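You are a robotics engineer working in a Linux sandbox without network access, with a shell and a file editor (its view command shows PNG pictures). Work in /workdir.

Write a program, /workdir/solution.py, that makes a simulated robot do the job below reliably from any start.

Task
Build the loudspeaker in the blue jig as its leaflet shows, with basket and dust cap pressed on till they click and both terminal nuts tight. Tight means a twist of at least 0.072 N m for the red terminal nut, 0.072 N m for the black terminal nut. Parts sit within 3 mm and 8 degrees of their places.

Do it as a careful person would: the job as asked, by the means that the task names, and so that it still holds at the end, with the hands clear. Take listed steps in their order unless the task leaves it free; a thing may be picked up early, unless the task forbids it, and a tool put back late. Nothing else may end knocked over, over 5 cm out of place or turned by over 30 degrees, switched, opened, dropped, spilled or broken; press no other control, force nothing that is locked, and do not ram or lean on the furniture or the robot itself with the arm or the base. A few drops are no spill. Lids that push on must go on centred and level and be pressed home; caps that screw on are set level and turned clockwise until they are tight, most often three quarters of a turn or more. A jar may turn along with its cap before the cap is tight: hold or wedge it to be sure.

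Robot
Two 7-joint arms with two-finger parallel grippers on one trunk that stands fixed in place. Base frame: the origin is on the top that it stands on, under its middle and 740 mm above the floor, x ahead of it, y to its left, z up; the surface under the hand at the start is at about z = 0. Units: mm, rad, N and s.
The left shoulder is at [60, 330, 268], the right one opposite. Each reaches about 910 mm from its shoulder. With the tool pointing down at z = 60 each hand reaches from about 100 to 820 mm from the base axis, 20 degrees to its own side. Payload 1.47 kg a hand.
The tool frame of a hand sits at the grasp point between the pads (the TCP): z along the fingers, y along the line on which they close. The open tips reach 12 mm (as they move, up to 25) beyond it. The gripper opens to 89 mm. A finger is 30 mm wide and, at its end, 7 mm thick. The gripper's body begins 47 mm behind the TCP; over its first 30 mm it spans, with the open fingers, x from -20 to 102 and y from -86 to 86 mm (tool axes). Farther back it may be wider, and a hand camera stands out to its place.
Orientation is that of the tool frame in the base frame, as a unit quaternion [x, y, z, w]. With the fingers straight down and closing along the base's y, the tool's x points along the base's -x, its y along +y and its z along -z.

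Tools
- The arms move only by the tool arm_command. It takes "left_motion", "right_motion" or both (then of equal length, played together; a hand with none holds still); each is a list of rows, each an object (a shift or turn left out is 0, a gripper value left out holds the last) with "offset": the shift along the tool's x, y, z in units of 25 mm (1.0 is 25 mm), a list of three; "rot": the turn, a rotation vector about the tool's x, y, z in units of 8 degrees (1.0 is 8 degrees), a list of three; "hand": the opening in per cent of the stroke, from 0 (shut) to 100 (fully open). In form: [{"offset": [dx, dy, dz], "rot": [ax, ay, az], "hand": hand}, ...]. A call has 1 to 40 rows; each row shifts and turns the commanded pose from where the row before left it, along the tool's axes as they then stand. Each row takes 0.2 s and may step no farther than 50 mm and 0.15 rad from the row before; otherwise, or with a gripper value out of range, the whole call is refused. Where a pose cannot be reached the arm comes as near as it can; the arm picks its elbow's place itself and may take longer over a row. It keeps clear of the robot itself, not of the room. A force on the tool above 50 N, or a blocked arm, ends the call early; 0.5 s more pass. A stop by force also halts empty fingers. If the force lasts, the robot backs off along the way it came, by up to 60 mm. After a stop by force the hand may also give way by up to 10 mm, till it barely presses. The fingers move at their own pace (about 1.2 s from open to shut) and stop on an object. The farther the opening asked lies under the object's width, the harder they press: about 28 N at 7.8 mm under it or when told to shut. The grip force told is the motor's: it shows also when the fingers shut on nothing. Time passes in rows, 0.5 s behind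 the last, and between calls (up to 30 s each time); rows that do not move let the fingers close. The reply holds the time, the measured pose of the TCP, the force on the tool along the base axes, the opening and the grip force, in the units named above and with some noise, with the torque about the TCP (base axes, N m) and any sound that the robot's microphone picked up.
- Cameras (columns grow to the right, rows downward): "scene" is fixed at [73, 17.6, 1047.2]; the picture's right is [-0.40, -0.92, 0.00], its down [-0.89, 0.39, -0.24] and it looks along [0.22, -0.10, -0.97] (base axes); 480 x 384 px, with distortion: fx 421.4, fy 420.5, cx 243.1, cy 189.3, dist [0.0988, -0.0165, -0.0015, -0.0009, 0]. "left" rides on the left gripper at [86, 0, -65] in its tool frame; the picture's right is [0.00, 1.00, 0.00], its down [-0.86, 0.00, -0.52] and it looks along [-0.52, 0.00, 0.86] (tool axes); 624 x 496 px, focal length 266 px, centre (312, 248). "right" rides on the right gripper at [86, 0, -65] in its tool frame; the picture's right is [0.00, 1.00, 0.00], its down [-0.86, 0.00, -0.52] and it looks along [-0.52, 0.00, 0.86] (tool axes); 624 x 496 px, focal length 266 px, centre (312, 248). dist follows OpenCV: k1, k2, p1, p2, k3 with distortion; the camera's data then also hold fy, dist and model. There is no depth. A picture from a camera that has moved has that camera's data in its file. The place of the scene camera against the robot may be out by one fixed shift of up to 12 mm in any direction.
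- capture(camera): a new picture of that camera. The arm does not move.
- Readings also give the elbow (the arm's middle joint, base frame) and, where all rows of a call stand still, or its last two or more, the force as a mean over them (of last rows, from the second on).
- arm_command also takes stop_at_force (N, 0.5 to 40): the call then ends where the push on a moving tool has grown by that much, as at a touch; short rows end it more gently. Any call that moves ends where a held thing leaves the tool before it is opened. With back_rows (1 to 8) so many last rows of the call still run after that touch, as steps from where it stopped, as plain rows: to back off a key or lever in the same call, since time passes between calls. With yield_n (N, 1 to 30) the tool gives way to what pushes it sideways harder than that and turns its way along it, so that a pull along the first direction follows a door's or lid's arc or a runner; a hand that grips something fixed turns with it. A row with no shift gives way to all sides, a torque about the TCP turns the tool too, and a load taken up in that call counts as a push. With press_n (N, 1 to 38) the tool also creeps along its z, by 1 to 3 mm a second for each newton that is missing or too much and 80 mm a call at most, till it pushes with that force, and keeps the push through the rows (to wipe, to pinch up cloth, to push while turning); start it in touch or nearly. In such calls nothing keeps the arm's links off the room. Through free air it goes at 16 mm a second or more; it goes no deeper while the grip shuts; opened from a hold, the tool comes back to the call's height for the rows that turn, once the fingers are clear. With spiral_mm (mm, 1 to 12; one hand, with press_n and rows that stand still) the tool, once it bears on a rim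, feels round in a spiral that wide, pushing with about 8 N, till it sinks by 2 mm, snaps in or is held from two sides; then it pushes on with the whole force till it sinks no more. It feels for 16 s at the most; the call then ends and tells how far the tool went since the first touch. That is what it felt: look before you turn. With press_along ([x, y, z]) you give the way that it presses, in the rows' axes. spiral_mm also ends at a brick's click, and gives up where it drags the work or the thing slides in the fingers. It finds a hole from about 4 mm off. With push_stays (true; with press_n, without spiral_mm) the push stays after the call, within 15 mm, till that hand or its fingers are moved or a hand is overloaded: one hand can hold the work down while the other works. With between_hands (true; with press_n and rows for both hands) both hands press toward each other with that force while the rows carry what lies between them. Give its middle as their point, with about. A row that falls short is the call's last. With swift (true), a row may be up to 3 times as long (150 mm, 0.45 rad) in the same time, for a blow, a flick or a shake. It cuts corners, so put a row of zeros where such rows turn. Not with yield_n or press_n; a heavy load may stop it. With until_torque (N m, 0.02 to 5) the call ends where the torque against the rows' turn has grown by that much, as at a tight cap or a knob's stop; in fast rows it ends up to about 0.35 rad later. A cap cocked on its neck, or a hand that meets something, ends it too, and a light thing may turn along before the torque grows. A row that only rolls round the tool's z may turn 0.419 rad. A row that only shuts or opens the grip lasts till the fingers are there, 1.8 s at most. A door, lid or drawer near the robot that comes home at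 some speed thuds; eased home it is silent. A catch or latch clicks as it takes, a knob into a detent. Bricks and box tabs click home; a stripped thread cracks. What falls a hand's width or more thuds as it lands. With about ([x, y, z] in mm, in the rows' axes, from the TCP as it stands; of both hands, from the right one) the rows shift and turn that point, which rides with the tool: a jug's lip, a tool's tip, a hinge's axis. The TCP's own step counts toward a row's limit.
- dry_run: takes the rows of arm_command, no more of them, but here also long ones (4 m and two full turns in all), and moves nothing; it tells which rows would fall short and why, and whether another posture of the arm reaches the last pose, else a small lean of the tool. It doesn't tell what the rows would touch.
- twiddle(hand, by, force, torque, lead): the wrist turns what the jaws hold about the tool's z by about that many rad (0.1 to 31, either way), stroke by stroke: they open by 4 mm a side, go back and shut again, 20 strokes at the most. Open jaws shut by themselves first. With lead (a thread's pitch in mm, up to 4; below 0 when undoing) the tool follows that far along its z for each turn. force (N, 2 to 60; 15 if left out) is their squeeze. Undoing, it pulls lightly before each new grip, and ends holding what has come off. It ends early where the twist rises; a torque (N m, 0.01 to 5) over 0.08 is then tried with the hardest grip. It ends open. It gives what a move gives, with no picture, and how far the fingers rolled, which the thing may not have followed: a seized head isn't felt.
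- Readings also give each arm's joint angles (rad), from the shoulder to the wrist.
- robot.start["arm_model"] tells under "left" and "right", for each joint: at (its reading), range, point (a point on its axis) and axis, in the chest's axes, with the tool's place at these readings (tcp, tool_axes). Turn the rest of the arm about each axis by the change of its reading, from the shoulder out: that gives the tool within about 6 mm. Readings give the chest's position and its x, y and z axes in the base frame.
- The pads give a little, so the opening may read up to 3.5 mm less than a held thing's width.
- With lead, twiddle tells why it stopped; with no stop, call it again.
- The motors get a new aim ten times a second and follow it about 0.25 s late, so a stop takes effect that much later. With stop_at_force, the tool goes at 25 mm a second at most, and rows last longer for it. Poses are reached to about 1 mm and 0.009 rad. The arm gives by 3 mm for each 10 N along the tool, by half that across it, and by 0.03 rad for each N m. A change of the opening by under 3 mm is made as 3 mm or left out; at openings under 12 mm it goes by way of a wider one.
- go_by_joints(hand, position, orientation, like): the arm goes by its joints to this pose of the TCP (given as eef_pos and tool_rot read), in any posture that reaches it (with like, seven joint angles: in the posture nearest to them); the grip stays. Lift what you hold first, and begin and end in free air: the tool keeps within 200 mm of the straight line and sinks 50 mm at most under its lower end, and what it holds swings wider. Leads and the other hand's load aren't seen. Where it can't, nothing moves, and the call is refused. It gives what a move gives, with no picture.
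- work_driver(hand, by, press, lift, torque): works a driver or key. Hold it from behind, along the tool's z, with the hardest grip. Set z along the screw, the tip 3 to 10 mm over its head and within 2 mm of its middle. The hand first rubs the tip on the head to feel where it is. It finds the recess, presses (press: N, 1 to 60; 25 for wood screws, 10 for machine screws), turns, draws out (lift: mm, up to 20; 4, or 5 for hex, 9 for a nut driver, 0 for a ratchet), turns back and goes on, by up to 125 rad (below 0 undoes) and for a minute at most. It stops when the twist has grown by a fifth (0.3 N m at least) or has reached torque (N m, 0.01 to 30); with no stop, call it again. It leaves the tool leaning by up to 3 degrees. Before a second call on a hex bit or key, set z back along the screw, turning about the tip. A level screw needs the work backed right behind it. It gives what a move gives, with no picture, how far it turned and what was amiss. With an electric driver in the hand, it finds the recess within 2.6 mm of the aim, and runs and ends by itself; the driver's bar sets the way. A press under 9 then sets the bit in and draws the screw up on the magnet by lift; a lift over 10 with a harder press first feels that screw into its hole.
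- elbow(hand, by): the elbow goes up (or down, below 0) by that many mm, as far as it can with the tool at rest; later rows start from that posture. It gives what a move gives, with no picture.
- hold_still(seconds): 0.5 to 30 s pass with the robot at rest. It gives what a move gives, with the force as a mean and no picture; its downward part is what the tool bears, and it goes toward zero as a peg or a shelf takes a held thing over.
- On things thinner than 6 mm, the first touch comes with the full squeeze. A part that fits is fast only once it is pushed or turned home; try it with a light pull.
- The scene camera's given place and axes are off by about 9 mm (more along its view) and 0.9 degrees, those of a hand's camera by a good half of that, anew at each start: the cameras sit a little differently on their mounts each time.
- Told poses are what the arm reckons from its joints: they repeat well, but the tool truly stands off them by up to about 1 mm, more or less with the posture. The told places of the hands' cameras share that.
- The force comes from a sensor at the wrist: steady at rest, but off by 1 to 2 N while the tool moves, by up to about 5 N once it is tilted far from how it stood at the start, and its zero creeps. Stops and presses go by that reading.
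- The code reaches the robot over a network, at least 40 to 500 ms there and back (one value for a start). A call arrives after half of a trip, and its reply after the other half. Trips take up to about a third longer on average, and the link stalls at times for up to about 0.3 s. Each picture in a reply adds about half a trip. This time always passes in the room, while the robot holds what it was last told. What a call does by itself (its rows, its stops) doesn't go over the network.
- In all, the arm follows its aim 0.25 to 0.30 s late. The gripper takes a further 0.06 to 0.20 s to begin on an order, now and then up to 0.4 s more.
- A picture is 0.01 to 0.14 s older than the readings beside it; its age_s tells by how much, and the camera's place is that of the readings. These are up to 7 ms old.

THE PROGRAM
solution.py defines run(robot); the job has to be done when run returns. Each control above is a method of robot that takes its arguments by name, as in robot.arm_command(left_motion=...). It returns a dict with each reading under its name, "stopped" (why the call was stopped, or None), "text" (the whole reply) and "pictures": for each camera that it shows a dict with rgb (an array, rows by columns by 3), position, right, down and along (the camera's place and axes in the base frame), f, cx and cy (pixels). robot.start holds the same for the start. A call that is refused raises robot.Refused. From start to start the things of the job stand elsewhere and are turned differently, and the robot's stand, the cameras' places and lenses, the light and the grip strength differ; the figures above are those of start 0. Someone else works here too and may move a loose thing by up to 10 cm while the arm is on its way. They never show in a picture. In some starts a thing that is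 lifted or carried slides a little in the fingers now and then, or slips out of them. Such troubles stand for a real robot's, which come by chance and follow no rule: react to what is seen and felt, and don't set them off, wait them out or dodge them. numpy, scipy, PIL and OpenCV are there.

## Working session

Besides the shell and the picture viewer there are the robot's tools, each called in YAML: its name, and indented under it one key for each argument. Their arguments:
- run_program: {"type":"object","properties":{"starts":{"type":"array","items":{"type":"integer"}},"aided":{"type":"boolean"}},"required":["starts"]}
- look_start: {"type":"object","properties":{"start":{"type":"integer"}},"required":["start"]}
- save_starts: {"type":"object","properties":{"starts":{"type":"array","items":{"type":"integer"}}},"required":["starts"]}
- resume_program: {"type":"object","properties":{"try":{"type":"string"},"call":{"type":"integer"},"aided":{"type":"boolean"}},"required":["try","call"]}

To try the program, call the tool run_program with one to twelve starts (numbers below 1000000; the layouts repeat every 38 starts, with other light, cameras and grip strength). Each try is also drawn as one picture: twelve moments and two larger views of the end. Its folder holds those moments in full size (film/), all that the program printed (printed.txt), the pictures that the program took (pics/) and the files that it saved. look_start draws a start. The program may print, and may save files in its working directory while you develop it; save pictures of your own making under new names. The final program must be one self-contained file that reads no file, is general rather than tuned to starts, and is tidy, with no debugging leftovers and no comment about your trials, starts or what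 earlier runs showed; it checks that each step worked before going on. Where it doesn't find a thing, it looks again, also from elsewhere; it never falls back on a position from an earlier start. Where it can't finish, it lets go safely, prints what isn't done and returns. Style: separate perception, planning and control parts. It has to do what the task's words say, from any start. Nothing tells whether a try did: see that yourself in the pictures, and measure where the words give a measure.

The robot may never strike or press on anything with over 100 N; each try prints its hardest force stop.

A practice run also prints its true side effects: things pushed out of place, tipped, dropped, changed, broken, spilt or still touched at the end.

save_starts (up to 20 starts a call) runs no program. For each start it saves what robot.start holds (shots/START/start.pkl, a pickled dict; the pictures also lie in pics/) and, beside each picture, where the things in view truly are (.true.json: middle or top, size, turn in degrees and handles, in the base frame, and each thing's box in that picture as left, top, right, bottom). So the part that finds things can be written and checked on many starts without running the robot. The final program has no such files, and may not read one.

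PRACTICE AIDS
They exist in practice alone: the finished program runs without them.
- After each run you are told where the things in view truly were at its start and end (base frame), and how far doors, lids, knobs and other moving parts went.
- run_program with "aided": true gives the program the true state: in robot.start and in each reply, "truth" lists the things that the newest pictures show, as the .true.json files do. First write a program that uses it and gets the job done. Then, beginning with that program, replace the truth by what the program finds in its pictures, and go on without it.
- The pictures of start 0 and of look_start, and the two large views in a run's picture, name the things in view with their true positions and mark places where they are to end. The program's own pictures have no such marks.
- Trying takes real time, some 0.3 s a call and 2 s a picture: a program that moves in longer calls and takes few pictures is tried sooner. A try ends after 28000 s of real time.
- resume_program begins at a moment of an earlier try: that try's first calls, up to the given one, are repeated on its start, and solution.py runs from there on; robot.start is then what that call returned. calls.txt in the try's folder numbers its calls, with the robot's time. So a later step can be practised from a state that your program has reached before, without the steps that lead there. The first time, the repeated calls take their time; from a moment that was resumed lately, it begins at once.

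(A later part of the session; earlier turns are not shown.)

```bash
cd /workdir; wc -l src/*.py; grep -n "def drags" -A45 src/g_*.py; grep -n "Trouble(" src/*.py
```

```text
   114 src/a_geometry.py
   296 src/b_models.py
   308 src/c_vision.py
   262 src/d_finding.py
   151 src/e_scene.py
   323 src/f_planning.py
   342 src/g_grasps.py
   181 src/h_arm.py
   129 src/i_looking.py
   257 src/j_handling.py
   338 src/k_task.py
  2701 total
284:def drags(planner, thing, start, ignored=()):
285-    """Yields the ways to draw a low thing out of a tight place: with the fingertips on its top, or else behind it."""
286-    def ways(contacts, *shifts):
287-        ends = [(hover_over(pose, hand, -pose[:3, 2], 40), pose) for pose, _ in contacts]
288-        paths = [(hover, pose, *(shift(*part) @ pose for part in shifts),
289-                  *(shift(*last) @ hover for last in shifts[-1:])) for hover, pose in ends]
290-        return approaches(planner, paths, [0], start, [thing, *ignored], 1.0, [merit for _, merit in contacts], True)
291-
292-    hand, shifts = Hand(0), [] if thing.shape in TALL else pulls(planner.scene, thing)
293-    on_top = [(way.pose, way.merit) for way in ways(list(perches(thing)) if shifts else [])[:60]]
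294-    for behind, pull in itertools.product((False, True), shifts):
295-        yield from ways(list(hooks(thing, pull)) if behind else on_top, *np.linspace(pull / 4, pull, 4))
296-
297-
298-def placings(planner, load, seats, start, least=0.3):
299-    """The ways to bring a held part to one of some seats."""
300-    hand, poses = Hand(load.width, load), [seat @ inverse(load.pose) for seat in seats]
301-    paths = [(hover_over(pose, hand, UP, 35), pose) for pose in poses]
302-    return approaches(planner, paths, (load.width + 7, load.width + 4), start, least=least)
303-
304-
305-def settings_down(planner, load, spots, start):
306-    """Yields the ways to set a held part down on one of some spots, as nearly upright as the hand can turn it."""
307-    needed, stances = pitch_for(load.pose), [np.eye(4)]
308-    for pitch in np.sign(needed) * np.arange(min(abs(needed) - 5, 62), 25, -10):
309-        tool = tool_pose((0, 0, 0), 0, pitch)
310-        tool[:3, 3] = np.r_[-carry(tool, load.middle)[:2], 0.5 - Hand(load.width, load).lowest(tool)]
311-        stances.append(tool @ load.pose)
312-    for stance, spot in itertools.product(stances[int(abs(needed) > 62):], spots):
313-        yield from placings(planner, load, [shift(*spot) @ spin @ stance for spin in ALL_ROUND], start, 4)
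314-
315-
316-def reaches_down(planner, tips, yaws, opening, start, ignored=(), least=2.0):
317-    """The ways to bring the empty hand's fingertips straight down to a point, at one of some yaws."""
318-    hand, poses = Hand(opening), [tool_pose(tips + tip_reach(opening) * UP, yaw) for yaw in yaws]
319-    paths = [(hover_over(pose, hand, UP, 20), pose) for pose in poses]
320-    return approaches(planner, paths, [opening], start, ignored, least)
321-
322-
323-def free_spots(scene, shape, near, shunned=()):
324-    """Places on the table where a part may lie within easy reach and away from some others, the best first."""
325-    low, high = scene.area()
326-    spots = grid(np.arange(low[0] + 80, high[0], 12), np.arange(low[1] + 90, high[1] - 40 - shape.radius, 12), [3])
327-    reach = length(spots[:, :2] - RIGHT_COLUMN.at)
328-    spots = spots[(reach > 265) & (reach < 620)]
329-    taken = cKDTree(np.vstack([thing.skin()[::5, :2] for thing in scene.things()]))
src/h_arm.py:8:class Trouble(Exception):
src/h_arm.py:115:                raise Trouble(stopped.split(';')[0])
src/h_arm.py:119:        raise Trouble('the hand fell short')
src/h_arm.py:159:            raise Trouble(stopped.split(';')[0])
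src/i_looking.py:81:        raise Trouble('the jig was not found')
src/i_looking.py:123:            raise Trouble(f'the {thing.shape} is not where it was')
src/i_looking.py:127:            raise Trouble(f'the {other.shape} is not where it was')
src/j_handling.py:24:            raise Trouble('the table was not felt')
src/j_handling.py:36:            raise Trouble(f'the {shape} was not found', tries=5)
src/j_handling.py:83:        raise Trouble(f'there is no way to {purpose}')
src/j_handling.py:109:        raise Trouble(f'there is no way to take the {thing.shape}')
src/j_handling.py:163:            raise Trouble(f'it is not clear how the {thing.shape} lies')
src/j_handling.py:200:            raise Trouble(f'the {thing.shape} lies the other way up')
src/j_handling.py:207:            raise Trouble(f'the fingers do not hold the {self.scene.load.shape}')
src/k_task.py:58:            raise Trouble(f'the {step.shape} does not sit right')
src/k_task.py:100:        raise Trouble(f'no grip suits the {step.shape}')
src/k_task.py:120:            raise Trouble(f'the {step.shape} does not go in')
src/k_task.py:143:        raise Trouble(f'the {step.shape} does not go on its stud')
src/k_task.py:174:            raise Trouble(f'the {thing.shape} did not click', tries=4)
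src/k_task.py:209:        raise Trouble(f'the {nut.shape} does not get tight', tries=3)
src/k_task.py:232:            raise Trouble(f'the fingers missed the {nut.shape}')
```

```bash
cd /workdir; sed -n 225,283p src/g_grasps.py; sed -n 1,22p src/h_arm.py; sed -n 60,257p src/j_handling.py
```

```text
def blockers(planner, ways, movable):
    """The fewest of some movable things that have to go before one of some ways is clear."""
    def in_the_way(way):
        tools, hand, things = along_path(way.path), Hand(way.opening), planner.scene.things()
        return [other for other in movable if planner.thing_clearance(tools, hand, set(things) - {other}) < 2.5]

    return min(map(in_the_way, itertools.islice(ways, 12)), key=len, default=[])


def pulls(scene, thing):
    """Shifts that take a thing out of a tight place, the best first."""
    skin = thing.skin()[::9]
    taken = cKDTree(np.vstack([other.skin() for other in scene.things() if other is not thing]))

    def freedom(pull):
        swept = skin + np.linspace(pull / 5, pull, 9)[:, None]
        gaps = [block.distance(skin + pull + height * UP).min() for block in scene.furniture() for height in (0, 70)]
        gaps += [RIGHT_COLUMN.distance(skin + pull).mean() - 80, length(thing.place + pull - scene.jig.place) - 40,
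                 2 * ((skin + pull)[:, 0].min() - scene.TABLE_BACK) - 80]
        barred = min(block.distance(swept).min() for block in [*scene.furniture(), RIGHT_FOOT]) < -2
        return min(*gaps, 70) - length(pull) / 8 - 35 * (taken.query(swept)[0].min() < 4) - 200 * barred

    shifts = [reach * toward(side) for reach, side in [(0, 0.0), *grid((30, 55, 85, 125), range(0, 360, 20))]]
    return list(itertools.takewhile(np.any, sorted(shifts, key=freedom, reverse=True)))


def on_edge(side, lean, spin):
    """A pose of the shut hand that leans to some side, with the lowest edge of its fingertips on the origin."""
    pose = turn(z=side) @ turn(y=lean) @ tool_pose((0, 0, 0), spin)
    tips = carry(pose, grid((-15, 15), (-7, 7), [tip_reach(0)]))
    return shift(*-tips[np.argsort(tips[:, 2])[:2]].mean(0)) @ pose


def perches(thing):
    """Yields poses that put the ends of the pads on top of a thing, each with how well it will lead it."""
    top = thing.skin()[thing.skin()[:, 2] > thing.highest - 0.6]
    along = [(thing.pose @ along_arc(angle))[:3, 3] for angle in (0, 18, -18, 32, -32)]
    for side, lean, spin in grid(range(0, 360, 10), range(12, 63, 10), (0, 180)):
        across = [thing.middle + reach * toward(side) for reach in (-3, 3)]
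        for rank, spot in enumerate(along if thing.shape is GASKET else across):
            point = top[length((top - spot)[:, :2]).argmin()]
            yield shift(*point) @ on_edge(side, lean, spin), -rank - abs(lean - 35) / 8


def hooks(thing, pull):
    """Yields poses that put the fingertips just behind a thing, each with how well it will lead it."""
    skin, fingers, ahead = thing.skin()[::3], finger_boxes(0)[:4], unit(pull)
    middle = np.r_[skin.mean(0)[:2], max(thing.highest - 3.5, thing.lowest + 4.5)]
    skews, side = ((0, 15, -15, 180), 12) if thing.shape.round else (range(-90, 91, 30), 25)
    backs = np.arange(0, thing.shape.radius + 20)[:, None] * ahead
    for lean, skew, spin, aside in grid((20, 34, 47), skews, range(0, 360, 90), (0, side, -side)):
        pose = shift(*middle + aside * np.cross(UP, ahead)) @ on_edge(heading(pull) + skew, lean, spin)
        gaps = np.min([box.distance(carry(inverse(pose), skin + backs[:, None])) for box in fingers], 0)
        if gaps.min() < 0 < gaps[-1].min() - 2:
            clear = np.flatnonzero(gaps.min(1) < 2)[-1] + 1
            glancing = thing.shape.round * abs(wrap(heading(middle - skin[gaps[clear].argmin()]) - heading(pull)))
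            yield shift(*-backs[clear]) @ pose, -abs(skew) / 20 - abs(aside) / 8 - lean / 8 - glancing / 3


# ======================================================================================
# Control: the arm
# ======================================================================================

TOUCH = 5.0


class Trouble(Exception):
    """A step did not go as planned. It is worth so many tries."""

    def __init__(self, message, tries=np.inf):
        super().__init__(message)
        self.tries = tries


class NoWay(Trouble):
    """The arm cannot get to a pose."""


class Mishap(Exception):
    """Something went wrong that another try will not mend."""

            self.take(thing, waiting=waiting)
            self.set_aside([other.middle for other in waiting])

    def open_ways(self, ways):
        """Yields the ways that are unlike those that have failed, and that the arm has a route to."""
        cut_off = []
        for way in ways:
            if (all(length(step_between(way.pose, pose)) > 22 for pose in self.failed)
                    and all(length((way.posture - posture) * JOINT_COSTS) > 0.7 for posture in cut_off)):
                if self.planner.route(self.arm.posture, way.posture, Hand(way.opening, self.scene.load)):
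                    yield way
                else:
                    cut_off.append(way.posture)

    def head_for(self, ways, purpose):
        """Goes to the start of the first of some ways that the arm gets to. Gives that way."""
        for way in itertools.islice(self.open_ways(ways), 6):
            try:
                self.arm.travel(way.hover, way.posture)
                return way
            except NoWay:
                self.failed.append(way.pose)
        self.failed = []
        raise Trouble(f'there is no way to {purpose}')

    def free(self, thing, waiting):
        """Makes a thing fit to be taken, by moving its neighbours or by drawing it into the open. Gives the thing."""
        planner, scene, start = self.planner, self.scene, self.arm.posture
        for attempt in range(6):
            movable = [other for other in scene.loose if other.shape in GRIPS and other not in (thing, *waiting)]
            in_the_way = [other for other in scene.overhanging(thing, thing.highest) if other in movable]
            if not in_the_way:
                grasp = next(self.open_ways(grasps(planner, thing, start)), None)
                will_do = grasp and (grasp.easy or attempt > 3)
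                drag = None if will_do else next(self.open_ways(drags(planner, thing, start)), None)
                if drag:
                    thing = self.drag(thing, drag)
                    continue
                if grasp:
                    return thing
                in_the_way = (blockers(planner, self.open_ways(grasps(planner, thing, start, movable)), movable)
                              or blockers(planner, drags(planner, thing, start, movable), movable))
            if not in_the_way:
                break
            self.clear_away(in_the_way, [*waiting, thing])
        self.failed = []
        scene.loose.sort(key=lambda other: other is thing)
        views = self.look_at(thing)
        self.locate(thing, views + self.look_at(thing, [view.eye for view in views]))
        raise Trouble(f'there is no way to take the {thing.shape}')

    def approach(self, thing, way):
        """Goes to the start of a way to a thing and measures the thing. Gives the pose that the way now leads to."""
        arm, hold = self.arm, inverse(way.pose) @ thing.pose
        arm.spread(way.opening)
        views = self.look_at(thing, [carry(way.hover, self.camera.mount[:3, 3])])
        self.failed.append(way.pose)
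        arm.travel(way.hover, way.posture)
        self.failed.pop()
        self.locate(thing, views + [self.look()])
        return thing.pose @ inverse(hold) @ shift(z=-self.overreach)

    def drag(self, thing, way):
        """Draws a thing over the table with the fingertips. Gives it as it is found afterwards."""
        arm, pull = self.arm, shift(*(way.path[-1] - way.hover)[:3, 3])
        pose = self.approach(thing, way)
        if length(step_between(way.pose, pose)[3:]) > 4:
            return thing
        print(f'Drawing the {thing.shape} into the open.')
        self.failed.append(way.pose)
        self.lose(thing)
        arm.glide(shift(z=6) @ pose, stop_at_force=TOUCH)
        if arm.line(shift(z=-3) @ pose, 0.5, stop_at_force=3):
            arm.line(shift(z=-1) @ arm.aim)
        print('  drag', pull[:2, 3].round(), pose[:3, 1:3].T.round(1).tolist(), step_between(pose, arm.pose).round(1), arm.reading('contact_force'))  # DEV
        arm.line(pull @ arm.aim, 4, stop_at_force=12)
        print('  drag', step_between(pose, arm.pose).round(1), arm.reading('contact_force'), arm.reply['stopped'])  # DEV
        arm.line(shift(z=5) @ arm.aim)
        arm.glide(shift(*(way.hover - way.pose)[:3, 3]) @ arm.aim, 15)
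        self.find_lost()
        self.search(thing.shape)
        alike = [other for other in self.scene.loose if other.shape is thing.shape]
        return min(alike, key=lambda other: apart(other.pose, pull @ thing.pose))

    def choose_grasp(self, thing, suits):
        """The best grasp of a thing, if possible one that suits; and whether it does."""
        options = self.open_ways(grasps(self.planner, thing, self.arm.posture))
        best = next(options)
        for grasp in itertools.takewhile(lambda grasp: suits and not grasp.lean, itertools.chain([best], options)):
            if grasp.square and suits(Load(thing.shape, inverse(grasp.pose) @ thing.pose, grasp.width)):
                return grasp, True
        return best, False

    def take(self, thing, suits=None, waiting=()):
        """Picks up a loose thing, if it can in a way that suits. Tells whether it does."""
        arm, scene = self.arm, self.scene
        for _ in range(3):
            thing = self.free(thing, waiting)
            grasp, suited = self.choose_grasp(thing, suits)
            pose = self.approach(thing, grasp)
            if length(step_between(grasp.pose, pose)[3:]) < 4:
                break
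        else:
            raise Trouble(f'it is not clear how the {thing.shape} lies')
        self.failed.append(pose)
        self.lose(thing)
        suited = self.reach_in(pose) and suited
        if thing.shape is TOP_PLATE:
            self.check_face(thing)
        arm.set_opening(0)
        scene.load = Load(thing.shape, inverse(arm.pose) @ thing.pose, grasp.width)
        scene.load.pose[1, 3] = carry(inverse(pose), thing.place)[1]
        print('  down', thing.shape, 'lean', grasp.lean, grasp.width, arm.opening, suited, step_between(pose, arm.pose).round(1))  # DEV
        self.feel_load()
        self.measure_grip()
        self.failed.pop()
        if thing.shape in REVERSIBLE and abs(pitch_for(scene.load.pose) - np.mean(PITCHES)) > 90:
            scene.load.pose = scene.load.turned_over().pose
        arm.glide(hover_over(shift(*(grasp.hover - grasp.pose)[:3, 3]) @ pose, arm.hand, UP, 0), 15)
        arm.entry = arm.aim
        self.feel_load()
        return suited

    def reach_in(self, pose):
        """Brings the fingers round a thing. Tells if they got all the way; a thing that lies askew stops them early."""
        arm = self.arm
        try:
            arm.glide(pose, stop_at_force=TOUCH)
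            return True
        except Trouble:
            if length((arm.pose - pose)[:3, 3]) > 3.5:
                raise
            arm.line(arm.aim @ shift(z=-1))
            return False

    def check_face(self, thing):
        """Makes sure from close by which way up a thing lies."""
        if is_other_way_up(thing, self.arm.look()):
            self.scene.loose.append(thing.turned_over())
            self.lost = None
            raise Trouble(f'the {thing.shape} lies the other way up')

    def holds(self):
        return self.scene.load and abs(self.arm.opening + 1 - self.scene.load.width) < 4.5

    def feel_load(self):
        if not self.holds():
            raise Trouble(f'the fingers do not hold the {self.scene.load.shape}')

    def measure_grip(self):
        """Measures how the closing fingers have moved the part, while it still lies where it did."""
        load, view = self.scene.load, self.arm.look()
        held = Thing(load.shape, view.tool @ load.pose)
        fitted, support = refine(held, [view], self.scene.around(held), 4, 0.05)
        print('  grip', step_between(load.pose, inverse(view.tool) @ fitted.pose).round(1), round(support, 2))  # DEV
        NOTE('grip', held, [view], self.scene.around(held))  # DEV
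        if support > 0.7 and (load.shape is GASKET or length(fitted.skin() - held.skin()).max() > 1.4):
            load.pose = inverse(view.tool) @ fitted.pose

    def load_has_slid(self, limit=1.1):
        """Checks how the held part sits in the fingers."""
        load, view = self.scene.load, self.arm.look()
        self.feel_load()
        fitted, slide = sliding(Thing(load.shape, view.tool @ load.pose), view)
        print('  load', self.arm.opening, step_between(load.pose, inverse(view.tool) @ fitted.pose).round(1), round(slide, 1))  # DEV
        NOTE('load', Thing(load.shape, view.tool @ load.pose), [view])  # DEV
        if slide > limit:
            load.pose = inverse(view.tool) @ fitted.pose
        return slide > limit

    def release(self, way):
        """Lets go of the load and lifts the hand."""
        self.arm.set_opening(way.opening)
        self.views, self.lost, self.scene.load = [], None, None
        self.arm.rise(way.hover[2, 3] - self.arm.aim[2, 3])

    def set_aside(self, shunned=(), spare_tries=1):
        """Sets the held part down where it is easy to take, away from some places and from anything that it meets."""
        arm, scene, load = self.arm, self.scene, self.scene.load
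        spots = list(itertools.islice(free_spots(scene, load.shape, arm.pose[:3, 3], shunned), 10))
        way = self.head_for(settings_down(self.planner, load, spots, arm.posture), f'put the {load.shape} down')
        doubt = 5.0 if self.load_has_slid() else 1.5
        thing = Thing(load.shape, way.pose @ load.pose)
        if not arm.line(shift(z=doubt + 3.5) @ way.pose, stop_at_force=TOUCH):
            arm.line(shift(z=-doubt) @ way.pose, 1.0, stop_at_force=3)
        elif spare_tries and self.holds():
            arm.back_out()
            return self.set_aside([*shunned, thing.middle], spare_tries - 1)
        print('  aside', way.pose[:3, 3].round(), round(tilt_of(thing.pose)), step_between(way.pose, arm.pose).round(1))  # DEV
        self.feel_load()
        self.release(way)
        if tilt_of(thing.pose) > 1:
            self.lose(thing)
            self.find_lost()
        else:
            scene.loose.insert(0, Thing(load.shape, levelled(thing, 0)))
```

```bash
cd /workdir; cat src/k_task.py; sed -n 100,129p src/i_looking.py; grep -n "Grip(" src/*.py
```

```text
# ======================================================================================
# Control: the job
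# ======================================================================================

ATTEMPTS = 25
LIGHTEST_PRESS, HARDEST_PRESS = 12.0, 42.0
TIGHT = 0.12
NUT_PITCH, NUT_TURNS, NUT_PUSH = 0.8, 6, 3.0
LOOSE_FIT = 3, 2, 2, (5, 3, 2, 1.5, 1.5)
SETBACKS = (Trouble, ValueError, IndexError, cv2.error)


class Builder(Handler):
    """Builds the loudspeaker with the right hand.

    `turns` tells how far each nut has been turned, and `lean` is the level part of the basket's axis.
    """

    def __init__(self, robot):
        super().__init__(robot)
        self.done, self.turns, self.lean = set(), Counter(), np.zeros(3)

    def measure_basket(self, views):
        """Measures the basket anew, as it has some play in the jig and may have been tipped."""
        basket = self.scene.built[BASKET_STEP]
        tipped, support = refine(basket, views, self.scene.around(basket), *LOOSE_FIT)
        self.lean = tipped.pose[:3, 2] * [1, 1, 0] * (support > GOOD_MATCH)
        fitted, support = refine(basket, views, self.scene.around(basket), 3, 1, 1)
        print('  basket', step_between(self.scene.jig.pose, fitted.pose).round(1), round(support, 2), np.degrees(self.lean[:2]).round(1))  # DEV
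        if support > GOOD_MATCH:
            basket.pose = levelled(fitted, basket.place[2])

    def inspect(self, step, heights):
        """Checks that a part sits on its seat, at one of some heights above it, and measures it anew."""
        scene, thing = self.scene, self.scene.built[step]
        views = [self.look()]
        for _ in range(3):
            views += self.look_at(thing, [view.eye for view in views])
            if BASKET_STEP in self.done:
                self.measure_basket(views)
            for seat in [shift(z=height) @ seat_of(scene, step) for height in heights]:
                guess = Thing(step.shape, seat)
                fitted, support = refine(guess, views, scene.around(thing), *LOOSE_FIT)
                print('  built', thing.shape, step_between(seat, fitted.pose).round(1), round(support, 2), sits(fitted, seat))  # DEV
                NOTE('built', fitted, views, scene.around(thing))  # DEV
                if (support > (FAINT_MATCH if step.shape is DUST_CAP else GOOD_MATCH) and sits(fitted, seat)
                        and (step.shape is not GASKET or evenly_tinted(fitted, views, scene.around(thing)))):
                    thing.pose = levelled(fitted, fitted.place[2] if step.shape in NUTS.values() else seat[2, 3])
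                    return True
        return False

    def confirm(self, step, heights, fast=False):
        """Makes sure that a part sits on its seat. If it does not, it counts as loose again, unless it is fast."""
        if not self.inspect(step, heights) and not fast:
            self.done.discard(step)
            self.turns[step.shape] = 0
            self.lose(self.scene.built.pop(step))
            raise Trouble(f'the {step.shape} does not sit right')

    def check_work(self):
        """Makes sure that the basket, once it is on, still sits right in the jig."""
        if BASKET_STEP in self.done:
            self.arm.come_clear()
            if not self.inspect(BASKET_STEP, [0]):
                self.done.discard(BASKET_STEP)
                raise Mishap('the work no longer sits in the jig')

    def fit(self, step):
        """Brings a part to its seat, unless it has fallen into it."""
        scene, seat = self.scene, shift(z=step.proud) @ seat_of(self.scene, step)
        goal = Thing(step.shape, seat)
        in_the_way = [thing for thing in scene.overhanging(goal, seat[2, 3] - 4) if thing.shape is not step.shape]
        self.clear_away(in_the_way, [goal])
        thing, self.arm.heard = self.search(step.shape), ''
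        if sits(thing, shift(z=step.rest) @ seat_of(scene, step)):
            scene.loose.remove(thing)
        else:
            self.place(thing, step, seat)
        scene.built[step] = goal

    def place(self, thing, step, seat):
        """Puts a part on its seat. If its grip does not suit or it has slid, it is set down and taken anew."""
        seats = [shift(z=1.5) @ seat @ spin for spin in (ALL_ROUND if step.shape.round else ALL_ROUND[:1])]
        lower = self.insert if step.central or step.shape is GASKET else self.slip_on

        def ways_for(load, least=0.3):
            return placings(self.planner, load, seats, self.arm.posture, least)

        for limit in (0.9, 1.0, 1.1, 1.2, 1.4, 1.6):
            if self.take(thing, ways_for):
                way = self.head_for(ways_for(self.scene.load, -0.5), f'fit the {step.shape}')
                if not self.load_has_slid(limit):
                    self.arm.heard = ''
                    lower(step, shift(z=-1.5) @ way.pose)
                    self.release(way)
                    return
                print(f'The {step.shape} has slid in the fingers.')
            self.set_aside()
            thing = self.search(step.shape)
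        raise Trouble(f'no grip suits the {step.shape}')

    def insert(self, step, pose):
        """Lowers the hand to a pose. If the part catches on an edge, feels round for the way in.

        A part that clicks is on its seat even if the hand stands too high.
        """
        arm, end = self.arm, shift(z=-1.5 if step.central else 1.0) @ pose
        arm.glide(shift(z=step.mouth + 5) @ pose, stop_at_force=TOUCH)
        for _ in range(2):
            arm.line(shift(z=arm.aim[2, 3] - end[2, 3] + 2) @ end)
            arm.line(end, 1.5, stop_at_force=TOUCH if step.central else 3)
            print('  seat', step_between(pose, arm.pose).round(1), arm.reading('contact_force'), bool(arm.reply['stopped']))  # DEV
            self.feel_load()
            if arm.pose[2, 3] - pose[2, 3] < (1.4 if step.central else 2.0) or clicked(arm.heard):
                return
        if step.central:
            arm.play([{}] * 2, press_n=6, spiral_mm=4)
            print('  spiral', step_between(pose, arm.pose).round(1), arm.reading('contact_force'))  # DEV
        if arm.pose[2, 3] - pose[2, 3] > 2.5 and not clicked(arm.heard):
            raise Trouble(f'the {step.shape} does not go in')

    def slip_on(self, step, pose):
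        """Lowers the held part over its stud, trying spots round about while it stands on the stud's tip.

        The work tips under a light push, so depth proves nothing. Eased back, a part that is on stops bearing on the
        work while it is still below the tip; or it draws the work up with it.
        """
        arm, mouth = self.arm, shift(z=step.mouth - step.proud) @ pose
        arm.glide(shift(z=7) @ mouth, stop_at_force=TOUCH)
        zero = arm.bearing()
        for side in (0 * UP, 0 * UP, *1.2 * toward(np.arange(0.0, 360, 60))):
            arm.line(shift(*side[:2], 3) @ mouth)
            stopped = arm.line(shift(*side[:2], -5.5) @ mouth, 1.5, stop_at_force=TOUCH)
            print('  stud', step_between(mouth, arm.pose).round(1)[:3], arm.reading('contact_force'), zero, bool(arm.reply['stopped']))  # DEV
            self.feel_load()
            while arm.aim[2, 3] < mouth[2, 3] + 2:
                arm.line(shift(z=1.5) @ arm.aim)
                if arm.bearing() - zero < (-1.2 if stopped or arm.aim[2, 3] > mouth[2, 3] - 2 else 0.45):
                    print('  on', step_between(mouth, arm.pose).round(1)[:3], arm.reading('contact_force'))  # DEV
                    arm.line(shift(*side) @ pose, 1.5, stop_at_force=TOUCH)
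                    return
                print('  eased', step_between(mouth, arm.pose).round(1)[:3], arm.reading('contact_force'))  # DEV
        raise Trouble(f'the {step.shape} does not go on its stud')

    def press_on(self, thing, hardest, draw=(0, 0, 0)):
        """Sets the fingertips on a part, draws it along a little if asked, and presses up to some force or a click.

        The load spreads open fingers a little. The opening asked follows that, or they would jerk back.
        """
        arm, (opening, height) = self.arm, PRESS_SPOTS[thing.shape]
        yaws = heading(thing.place - self.planner.chain.shoulder) + np.array([0, 25, -25, 180])
        arm.set_opening(opening)
        ways = reaches_down(self.planner, thing.place + (height + 4) * UP, yaws, opening, arm.posture, [thing])
        pose = shift(z=self.overreach) @ self.head_for(ways, f'press on the {thing.shape}').pose
        arm.glide(pose, stop_at_force=TOUCH)
        zero = arm.reading('contact_force')
        arm.line(shift(z=-5) @ arm.aim, 0.25)
        if any(draw):
            pose = shift(*draw) @ pose
            arm.line(shift(*draw) @ arm.aim, 0.25)
        for _ in range(25):
            force = arm.reading('contact_force') - zero
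            print('  press', step_between(pose, arm.pose).round(1)[:3], force.round(1), arm.opening, arm.heard)  # DEV
            if force[2] > (LIGHTEST_PRESS if clicked(arm.heard) else hardest):
                break
            sideways = 0.7 * (pose - arm.pose)[:3, 3] + 0.1 * force
            arm.line(shift(*sideways[:2], -1.5) @ arm.aim, 0.5, opening and arm.opening)
        arm.line(pose, 3, opening and (opening + arm.opening) / 2)
        arm.rise(30)

    def press_home(self, thing):
        self.press_on(thing, HARDEST_PRESS)
        if not clicked(self.arm.heard):
            raise Trouble(f'the {thing.shape} did not click', tries=4)

    def level_basket(self):
        """Eases the empty basket back onto its seat, if work on its terminals has left it tipped."""
        if np.degrees(length(self.lean)) > 1.8 and all(step.shape is not SPIDER for step in self.scene.built):
            print('Easing the basket back onto its seat.')
            draw, self.lean = 2.0 * unit(self.lean), np.zeros(3)
            self.press_on(self.scene.built[BASKET_STEP], LIGHTEST_PRESS, draw)
            self.check_work()

    def screw_down(self, step):
        """Runs a nut down its stud stroke by stroke, and tightens it."""
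        arm, nut, grip = self.arm, self.scene.built[step], GRIPS[step.shape][0]
        seat = seat_of(self.scene, step)[:3, 3]
        tips = np.r_[(seat + nut.place)[:2] / 2, seat[2] + grip.height]
        ways = reaches_down(self.planner, tips, range(0, 360, 15), grip.width + 7, arm.posture, [nut], 1.0)
        arm.set_opening(grip.width + 7)
        way = self.head_for(sorted(ways, key=lambda way: way.posture[6]), f'turn the {nut.shape}')
        sweep = min(270.0, np.degrees(self.planner.chain.high[6] - way.posture[6]) - 5)
        snug = False
        for _ in range(20):
            arm.glide(shift(z=max(nut.place[2] - seat[2], 0) / 2 + self.overreach) @ way.pose, stop_at_force=TOUCH)
            zero = arm.reading('torque')[2]
            arm.set_opening(0)
            self.feel_nut(nut)
            tight = snug and self.tighten(zero)
            snug = not snug and self.stroke(nut, sweep)
            print('  stroke', round(sweep), step_between(way.pose, arm.pose).round(1), arm.reading('contact_force'), arm.reading('torque')[2], bool(snug), arm.heard)  # DEV
            self.feel_nut(nut)
            arm.set_opening(grip.width + 4.5)
            arm.rise(14)
            if tight:
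                return
            arm.set_opening(way.opening)
            arm.swing(way.hover, way.posture)
        raise Trouble(f'the {nut.shape} does not get tight', tries=3)

    def stroke(self, nut, sweep):
        """Turns the held nut under a light push, slowly near the ends of its thread. Tells if it has become snug."""
        angles = []
        while sum(angles) < sweep - 4:
            brisk = 0.1 < self.turns[nut.shape] + sum(angles) / 360 < NUT_TURNS - 0.3
            angles.append(min(22.5 if brisk else 9.0, sweep - sum(angles)))
        roll = self.arm.posture[6]
        rows = [{'rot': [0, 0, angle / 8]} for angle in angles]
        stopped = self.arm.play(rows, until_torque=0.06, press_n=NUT_PUSH)
        turns = (self.arm.posture[6] - roll) / (2 * np.pi)
        self.turns[nut.shape] += turns
        nut.pose = shift(z=-NUT_PITCH * turns) @ nut.pose
        return bool(stopped)

    def feel_nut(self, nut):
        """Checks that the fingers hold a nut. If they do not, lets go and checks that the work is still in the jig."""
        arm, width = self.arm, GRIPS[nut.shape][0].width
        if abs(arm.opening - width) > 3:
            arm.set_opening(FULL_OPENING if arm.opening > width else width + 7)
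            arm.rise(30)
            self.check_work()
            raise Trouble(f'the fingers missed the {nut.shape}')

    def tighten(self, zero):
        """Turns the held nut on in small steps under a light push, while it binds. Tells if it has become tight."""
        arm = self.arm
        twists = [0.0]
        while len(twists) < (24 if max(twists) > 0.035 else 3) and min(twists[-2:]) < TIGHT:
            arm.play([{'rot': [0, 0, 3 / 8]}], press_n=NUT_PUSH)
            twists.append(arm.reading('torque')[2] - zero)
        print('  twists', np.array(twists))  # DEV
        return min(twists[-2:]) >= TIGHT

    def do(self, step):
        """Carries out a step, or what is left of it."""
        print('  ---', step.shape, self.arm.reply['t'], self.robot.n)  # DEV
        self.level_basket()
        if step not in self.scene.built:
            self.fit(step)
            self.confirm(step, [0 if clicked(self.arm.heard) else step.rest], fast=clicked(self.arm.heard))
        elif step.shape is not BASKET:
            self.confirm(step, {step.rest, step.rest / 2, 0}, fast=self.turns[step.shape] > 2)
        if step.shape in PRESS_SPOTS:
            self.press_home(self.scene.built[step])
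        elif step.shape in NUTS.values():
            self.screw_down(step)
        if not step.rest or self.inspect(step, [0]):
            self.done.add(step)

    def check_over(self):
        """Looks at the finished work, and fits anew any gasket segment that has moved since it was laid."""
        for step in [step for step in STEPS[:-1] if step.shape is GASKET]:
            self.persist(self.do, step)
        self.check_work()

    def persist(self, action, *arguments):
        """Tries an action several times, and puts things in order between the tries."""
        repeats = Counter()
        for attempt in range(ATTEMPTS):
            try:
                if attempt or self.scene.load:
                    self.empty_hand()
                if self.lost:
                    self.find_lost()
                elif attempt > 1:
                    self.check_work()
                return action(*arguments)
            except SETBACKS as trouble:
                print(f'Trouble: {trouble}.')
                if not isinstance(trouble, Trouble): print(_tb.format_exc())  # DEV
                repeats[str(trouble)] += 1
                if isinstance(trouble, Trouble) and repeats[str(trouble)] >= trouble.tries:
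                    break
        raise Mishap('too many tries failed')

    def empty_hand(self):
        """Sets down what the hand still holds, or notes that it has dropped it, and lifts the hand."""
        arm, scene = self.arm, self.scene
        if self.holds():
            arm.back_out()
            self.set_aside()
            return
        if scene.load:
            self.lose(Thing(scene.load.shape, arm.pose @ scene.load.pose))
        elif arm.reading('finger_force') > 5:
            arm.set_opening(arm.opening + 5)
        scene.load = None
        arm.back_out()

    def withdraw(self):
        self.empty_hand()
        self.arm.come_clear()

    def let_go(self):
        """Lowers what the hand holds onto whatever is under it, and lets go of it there."""
        arm, start = self.arm, self.arm.aim
        if self.holds():
            arm.line(shift(z=-arm.hand.lowest(start) - 3) @ start, 5, stop_at_force=3)
            arm.set_opening(arm.opening + 7)
            self.scene.load = None
            arm.line(start, 15)


def clicked(sounds):
    return bool(re.search('snap|click', sounds))


def run(robot):
    builder = Builder(robot)
    try:
        builder.park_left_arm()
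        builder.explore()
        builder.persist(builder.feel_table)
        print('  prepared', builder.scene.missing(), round(builder.overreach, 1), builder.arm.bias.round(1), step_between(CAMERA_MOUNT, builder.camera.mount).round(1))  # DEV
        for step in STEPS:
            builder.persist(builder.do, step)
        builder.check_over()
    except (Mishap, *SETBACKS) as trouble:
        print(f'Giving up: {trouble}.')
    try:
        if builder.scene.jig:
            builder.persist(builder.withdraw)
    except Mishap:
        print('The hand could not be taken clear.')
        with contextlib.suppress(Trouble):
            builder.let_go()
    not_done = [step.shape.name for step in STEPS if step not in builder.done]
    print('Not done: ' + ', '.join(not_done) if not_done else 'The loudspeaker is built.')

    def find_lost(self):
        """Looks round the place where a thing was lost."""
        scene, thing, self.lost = self.scene, self.lost, None
        area = scene.area(thing.middle, 150)
        self.survey(area, 2)
        self.take_stock(area)
        if thing.shape in scene.missing():
            self.survey(area, 2)
            for _ in range(3):
                self.look_at(Thing(MAGNET, shift(*thing.middle[:2], 40)), [view.eye for view in self.views[4:]])
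            self.take_stock(area, thing.shape)

    def locate(self, thing, views):
        """Measures a loose thing in some close views, and checks that all round it is as it was."""
        scene, others = self.scene, self.scene.around(thing)
        fitted, match = scene.measure(thing, views)
        print('  locate', thing.shape, step_between(thing.pose, fitted.pose).round(1), fitted.place.round(1), round(match, 2))  # DEV
        NOTE('locate', fitted, views, others)  # DEV
        if match > (FAINT_MATCH if thing.shape is GASKET else GOOD_MATCH):
            thing.pose = fitted.pose
        elif best_views(thing, views, scene, others, 1):
            self.lose(thing)
            raise Trouble(f'the {thing.shape} is not where it was')
        neighbours = [other for other in scene.loose if other is not thing and apart(other.pose, thing.pose) < 200]
        for other in scene.forget_moved(neighbours, views[-1:]):
            self.lose(other)
            raise Trouble(f'the {other.shape} is not where it was')


src/g_grasps.py:53:    POLE_PLATE: [Grip(18, 10, 16, 9.5)],
src/g_grasps.py:54:    COPPER_RING: [Grip(26, 1, 3.4)],
src/g_grasps.py:55:    MAGNET: [Grip(58, 2.5, 8.5)],
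src/g_grasps.py:56:    TOP_PLATE: [Grip(54, 3.5, 5.6)],
src/g_grasps.py:57:    BASKET: [Grip(18.5, 30, 35, 30, RIM_SPOTS)],
src/g_grasps.py:58:    **{shape: [Grip(15, 1.5, 5.7, offset=5)] for shape in COLLARS.values()},
src/g_grasps.py:59:    **{shape: [Grip(20.5, 6.5, 9.4)] for shape in NUTS.values()},
src/g_grasps.py:60:    SPIDER: [Grip(28, 3, 5.5, 3)],
src/g_grasps.py:61:    CONE: [Grip(22, 37, 40, 36), Grip(22, 12, 16, 3, COIL_SPOTS, makeshift=True)],
src/g_grasps.py:62:    DUST_CAP: [Grip(30, 2, 4)],
src/g_grasps.py:63:    GASKET: [Grip(10.5, 3.7, 6.4, spots=GASKET_SPOTS), Grip(10.5, 3.7, 6.4, spots=GASKET_SHOULDERS),
src/g_grasps.py:64:             Grip(77.8, 2, 6.4, spots=GASKET_SPANS, makeshift=True)],
```

```bash
cd /workdir; sed -n 1,224p src/g_grasps.py; cat dev/ed.py; cat mk.sh
```

```text
# ======================================================================================
# Planning: the steps of the leaflet, grasps and places
# ======================================================================================

ALL_ROUND = [turn(z=yaw) for yaw in range(0, 360, 15)]
EITHER_WAY = [turn(z=90), turn(z=-90)]
PITCHES = (-62, 42)
ROOM_MARGIN, TIGHT_MARGIN = 4.0, -0.5


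@dataclass
class Grip:
    """How a part is held: across its width, along the y of one of some spots.

    The fingertips stand at a height on it; if they have to, as high as `highest` or as low as `lowest`.
    A makeshift grip only serves to get the part out of a tight place.
    """
    width: float
    height: float
    highest: float
    lowest: float = 1.0
    spots: list = field(default_factory=lambda: ALL_ROUND)
    offset: float = 0.0
    makeshift: bool = False

    def holds(self, thing, lean, offsets):
        """Yields tool poses that lean against a thing's faces, and how far within the pads' edges it then lies."""
        ground = thing.lowest + 1
        for spot in self.spots:
            quarter = min((0, 90, 180, -90), key=lambda pitch: (thing.pose @ spot @ tool_pose(UP, 0, pitch))[2, 2])
            quarter = quarter if tilt_of(thing.pose @ spot) > 55 else 0
            level = min(self.highest, thing.shape.height / 2) if quarter else self.highest
            for pitch, offset in itertools.product({lean, -lean}, offsets):
                pad = spot @ tool_pose(level * UP, 0, quarter + pitch) @ shift(offset if pitch < 0 else -offset)
                corners = carry(pad, grid((-15, 15), (-self.width / 2 - 10, self.width / 2 + 10), [0]))
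                down = -(thing.pose @ pad)[2, 2]
                depths = [(carry(thing.pose, corners)[:, 2].min() - ground) / max(down, 0.1), 7]
                if not quarter:
                    depths.append((corners[:, 2].min() - (self.lowest if lean else self.height)) / -pad[2, 2])
                if min(depths) > -0.01 and down > 0.5:
                    within = min(*depths, 15 - abs(offset))
                    yield thing.pose @ pad @ shift(z=min(depths) - tip_reach(self.width)), within


GASKET_ENDS = [along_arc(32 * side) @ shift(-0.2, 8.2 * side) for side in (1, -1)]
GASKET_SPOTS = [spot @ way for spot in (shift(-1.1), *GASKET_ENDS) for way in EITHER_WAY]
GASKET_SHOULDERS = [along_arc(27.7 * side) @ shift(-0.65, 3 * side) @ way for side in (1, -1) for way in EITHER_WAY]
GASKET_SPANS = [shift(-9.5), flat(-9.5, 0, 0, 180)]
COIL_SPOTS = [spot @ shift(z=24) @ turn(x=180) for spot in ALL_ROUND]
RIM_SPOTS = [turn(z=side) @ shift(54.8) @ way for side in (90, -90, 0) for way in EITHER_WAY]

GRIPS = {
    POLE_PLATE: [Grip(18, 10, 16, 9.5)],
    COPPER_RING: [Grip(26, 1, 3.4)],
    MAGNET: [Grip(58, 2.5, 8.5)],
    TOP_PLATE: [Grip(54, 3.5, 5.6)],
    BASKET: [Grip(18.5, 30, 35, 30, RIM_SPOTS)],
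    **{shape: [Grip(15, 1.5, 5.7, offset=5)] for shape in COLLARS.values()},
    **{shape: [Grip(20.5, 6.5, 9.4)] for shape in NUTS.values()},
    SPIDER: [Grip(28, 3, 5.5, 3)],
    CONE: [Grip(22, 37, 40, 36), Grip(22, 12, 16, 3, COIL_SPOTS, makeshift=True)],
    DUST_CAP: [Grip(30, 2, 4)],
    GASKET: [Grip(10.5, 3.7, 6.4, spots=GASKET_SPOTS), Grip(10.5, 3.7, 6.4, spots=GASKET_SHOULDERS),
             Grip(77.8, 2, 6.4, spots=GASKET_SPANS, makeshift=True)],
}

# For the parts that click: the opening at which the fingertips bear on them, and the height at which they do.
PRESS_SPOTS = {BASKET: (33.0, 12.0), DUST_CAP: (0.0, 14.0)}


@dataclass(eq=False)
class Step:
    """A part goes to a seat in the frame of its base.

    Above the seat by `mouth`, it meets what guides it; above it by `proud`, it is let go or has to be driven home.
    """
    shape: Shape
    base: Shape
    seat: np.ndarray
    mouth: float
    proud: float = 0.0

    @property
    def rest(self):
        """How far above its seat the part stays when it is let go."""
        return 0.0 if self.shape in COLLARS.values() else self.proud

    @property
    def central(self):
        return not self.seat[:2, 3].any()


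STEPS = [
    Step(POLE_PLATE, JIG, shift(z=6), 3),
    Step(COPPER_RING, POLE_PLATE, shift(z=8), 14),
    Step(MAGNET, POLE_PLATE, shift(z=5), 9),
    Step(TOP_PLATE, MAGNET, shift(z=9), 3),
    Step(BASKET, TOP_PLATE, shift(z=8.2), 13, 1.4),
    *(Step(COLLARS[paint], BASKET, shift(*STUDS[paint], 38.7), 19, 9) for paint in ('black', 'red')),
    *(Step(NUTS[paint], BASKET, shift(*STUDS[paint], 46.7), 11, 4.4) for paint in ('red', 'black')),
    Step(SPIDER, BASKET, shift(z=12.2), 3),
    Step(CONE, BASKET, shift(z=-5), 24),
    Step(DUST_CAP, CONE, shift(z=37.3), 6, 1.0),
    *(Step(GASKET, BASKET, turn(z=side) @ shift(GASKET_RADIUS, 0, 40.2), 5) for side in (180, 90, 0, 270)),
]
BASKET_STEP = next(step for step in STEPS if step.shape is BASKET)


def seat_of(scene, step):
    base = next(thing for thing in scene.things() if thing.shape is step.base)
    yaw = heading(base.place - carry(scene.jig.pose, (-77, 0, 0))) if base.shape.round else yaw_of(base.pose)
    if step.shape is GASKET:
        yaw += wrap(yaw_of(scene.jig.pose) - yaw) / 2
    return flat(*base.place, yaw) @ step.seat


def open_seats(scene, shape):
    """The poses in which a part would rest if it fell into its place now. A gasket segment may also lie askew there."""
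    steps = itertools.takewhile(lambda step: step.shape is shape, [step for step in STEPS if step not in scene.built])
    seats = [shift(z=step.rest) @ seat_of(scene, step) for step in steps]
    askew = grid((0, 8, 16, 25), range(-36, 37, 12)) if shape is GASKET and seats else []
    return seats + [seats[0] @ flat(-inward, 0, 3, twist) for inward, twist in askew]


def sits(thing, seat):
    """Whether a thing is on a seat. A part that is pressed on may take those under it along, as they have play."""
    play = 3.8 if thing.shape in PRESS_SPOTS else 2.3
    twist = 0 if thing.shape.round else abs(wrap(yaw_of(thing.pose) - yaw_of(seat)))
    return (apart(shift(*thing.middle), seat) < play and twist < 4 and tilt_of(thing.pose) < 7
            and -2.5 < thing.place[2] - seat[2, 3] < 1.5 and thing.highest - thing.shape.height - seat[2, 3] < 2.4)


@dataclass
class Approach:
    """A path that leads straight in, from a pose in free air to the pose where the fingers do their work."""
    path: tuple
    posture: np.ndarray
    opening: float
    merit: float
    width: float = 0.0
    lean: float = 0.0
    square: bool = False
    easy: bool = False

    @property
    def hover(self):
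        return self.path[0]

    @property
    def pose(self):
        return self.path[1]


def hover_over(pose, hand, along, least):
    """The pose from which the hand comes straight in along some line, clear of whatever lies on the table."""
    return shift(*along * max(least, (SAFE_HEIGHT - hand.lowest(pose)) / max(along[2], 0.8))) @ pose


def along_path(path):
    """Poses of the tool on its way in; and, if the path goes on, along it and on the way out."""
    ends = [(path[1], path[0]), (path[-2], path[-1])][:len(path) - 1]
    shares = 0, 0.12, 0.25, 0.4, 0.55, 0.7, 0.85
    return [shift(*share * (hover - pose)[:3, 3]) @ pose for pose, hover in ends for share in shares] + list(path[2:])


def approaches(planner, paths, openings, start, ignored=(), least=2.0, merits=itertools.repeat(0), tight=False):
    """Those of some paths that are clear at one of some openings, the best first.

    The hand keeps at least `least` from the things on the table, and a margin from the room unless the place is tight.
    """
    found, hands = [], [Hand(opening) for opening in openings]
    for path, postures, reached, merit in zip(paths, *planner.postures(paths, tight), merits) if paths else ():
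        for hand in hands if reached else ():
            room = planner.room_clearance(postures, hand).min() - (TIGHT_MARGIN if tight else ROOM_MARGIN)
            gap = min(room, planner.thing_clearance(along_path(path), hand, ignored) - least) if room > 0 else room
            if gap > 0:
                merit += (4 * np.log(min(gap, 18) + 1) + hand.opening / 2 - 4 * planner.chain.cramped(postures).any()
                          - length((postures[0] - start) * JOINT_COSTS) - 20 * reaches_back(postures[0]))
                found.append(Approach(path, postures[0], hand.opening, merit))
                break
    return sorted(found, key=lambda approach: -approach.merit)


def pitch_for(hold):
    """The pitch of the hand at which a part that sits so in the fingers is upright."""
    return heading(-hold[[2, 0], 2])


def leans_for(thing):
    """How the hand may lean against a thing, in order: the angle, offsets along the pads, and if room may be short.

    A thing that has to be turned upright is taken with a lean, and set down with the hand leaning the other way.
    A small one is held toward the pads' upper edge for that, so that it meets the table before the fingers do.
    """
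    tilt = tilt_of(thing.pose) if thing.lowest < 4 else 0
    tiers = [(0, [GRIPS[thing.shape][0].offset]), (0, (9, -9))]
    tiers += [(lean, (12, 8, 2, -5)) for lean in (8, 16, 25, 34, 42, 50)]
    if tilt > 130:
        tiers.reverse()
    if tilt > 55 and thing.shape in (*NUTS.values(), DUST_CAP):
        tiers[:0] = [(29, [-2]), (16, [-2])] if tilt > 130 else [(16, [-9])]
    tight = [(lean, (14, 11, 6, 0, -6, -11), True) for lean in (12, 20, 29, 38, 46, 56)]
    return [(*tier, False) for tier in tiers] + tight


def grasps(planner, thing, start, ignored=()):
    """Yields the ways to take a thing: square to it, then leaning more and more, and last those with little room."""
    tilt, on_table = tilt_of(thing.pose), thing.lowest < 4
    for (lean, offsets, tight), grip in itertools.product(leans_for(thing), GRIPS[thing.shape]):
        hand, paths, merits = Hand(grip.width), [], []
        for pose, within in [hold for hold in grip.holds(thing, lean, offsets) if not hand.cuts(hold[0], thing)]:
            hold = inverse(pose) @ thing.pose
            paths.append((hover_over(pose, hand, -pose[:3, 2], 40), pose))
            merits.append(2 * min(within, 4) - max(hold[0, 3], -3 * hold[0, 3]) / 6
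                          - abs(pitch_for(hold) - np.clip(pitch_for(hold), *PITCHES)) / 3)
        openings = min(grip.width + 13, FULL_OPENING), grip.width + (5 if tight else 7)
        for grasp in approaches(planner, paths, openings, start, [thing, *ignored], 2.0 * on_table, merits, tight):
            grasp.width, grasp.lean, grasp.square = grip.width, lean, not (grip.makeshift or lean or tilt > 55)
            grasp.easy = not grip.makeshift and lean < 30 and not tight and not reaches_back(grasp.posture)
            if Hand(grasp.opening).cuts(grasp.pose, thing):
                grasp.opening = openings[-1]
            yield grasp


def sub(p,*pairs):
    p='/workdir/src/'+[f for f in __import__('os').listdir('/workdir/src') if f.startswith(p)][0];s=open(p).read()
    for a,b in zip(pairs[::2],pairs[1::2]):
        if isinstance(a,tuple): i=s.index(a[0]);s=s[:i]+b+(s[s.index(a[1],i):] if a[1] else '')
        else: assert a in s,(p,a); s=s.replace(a,b)
    open(p,'w').write(s)
#!/bin/sh
cd /workdir; cat src/*.py dev/tail.py "$@" > solution.py; python -m py_compile solution.py
python dev/lint.py solution.py
```

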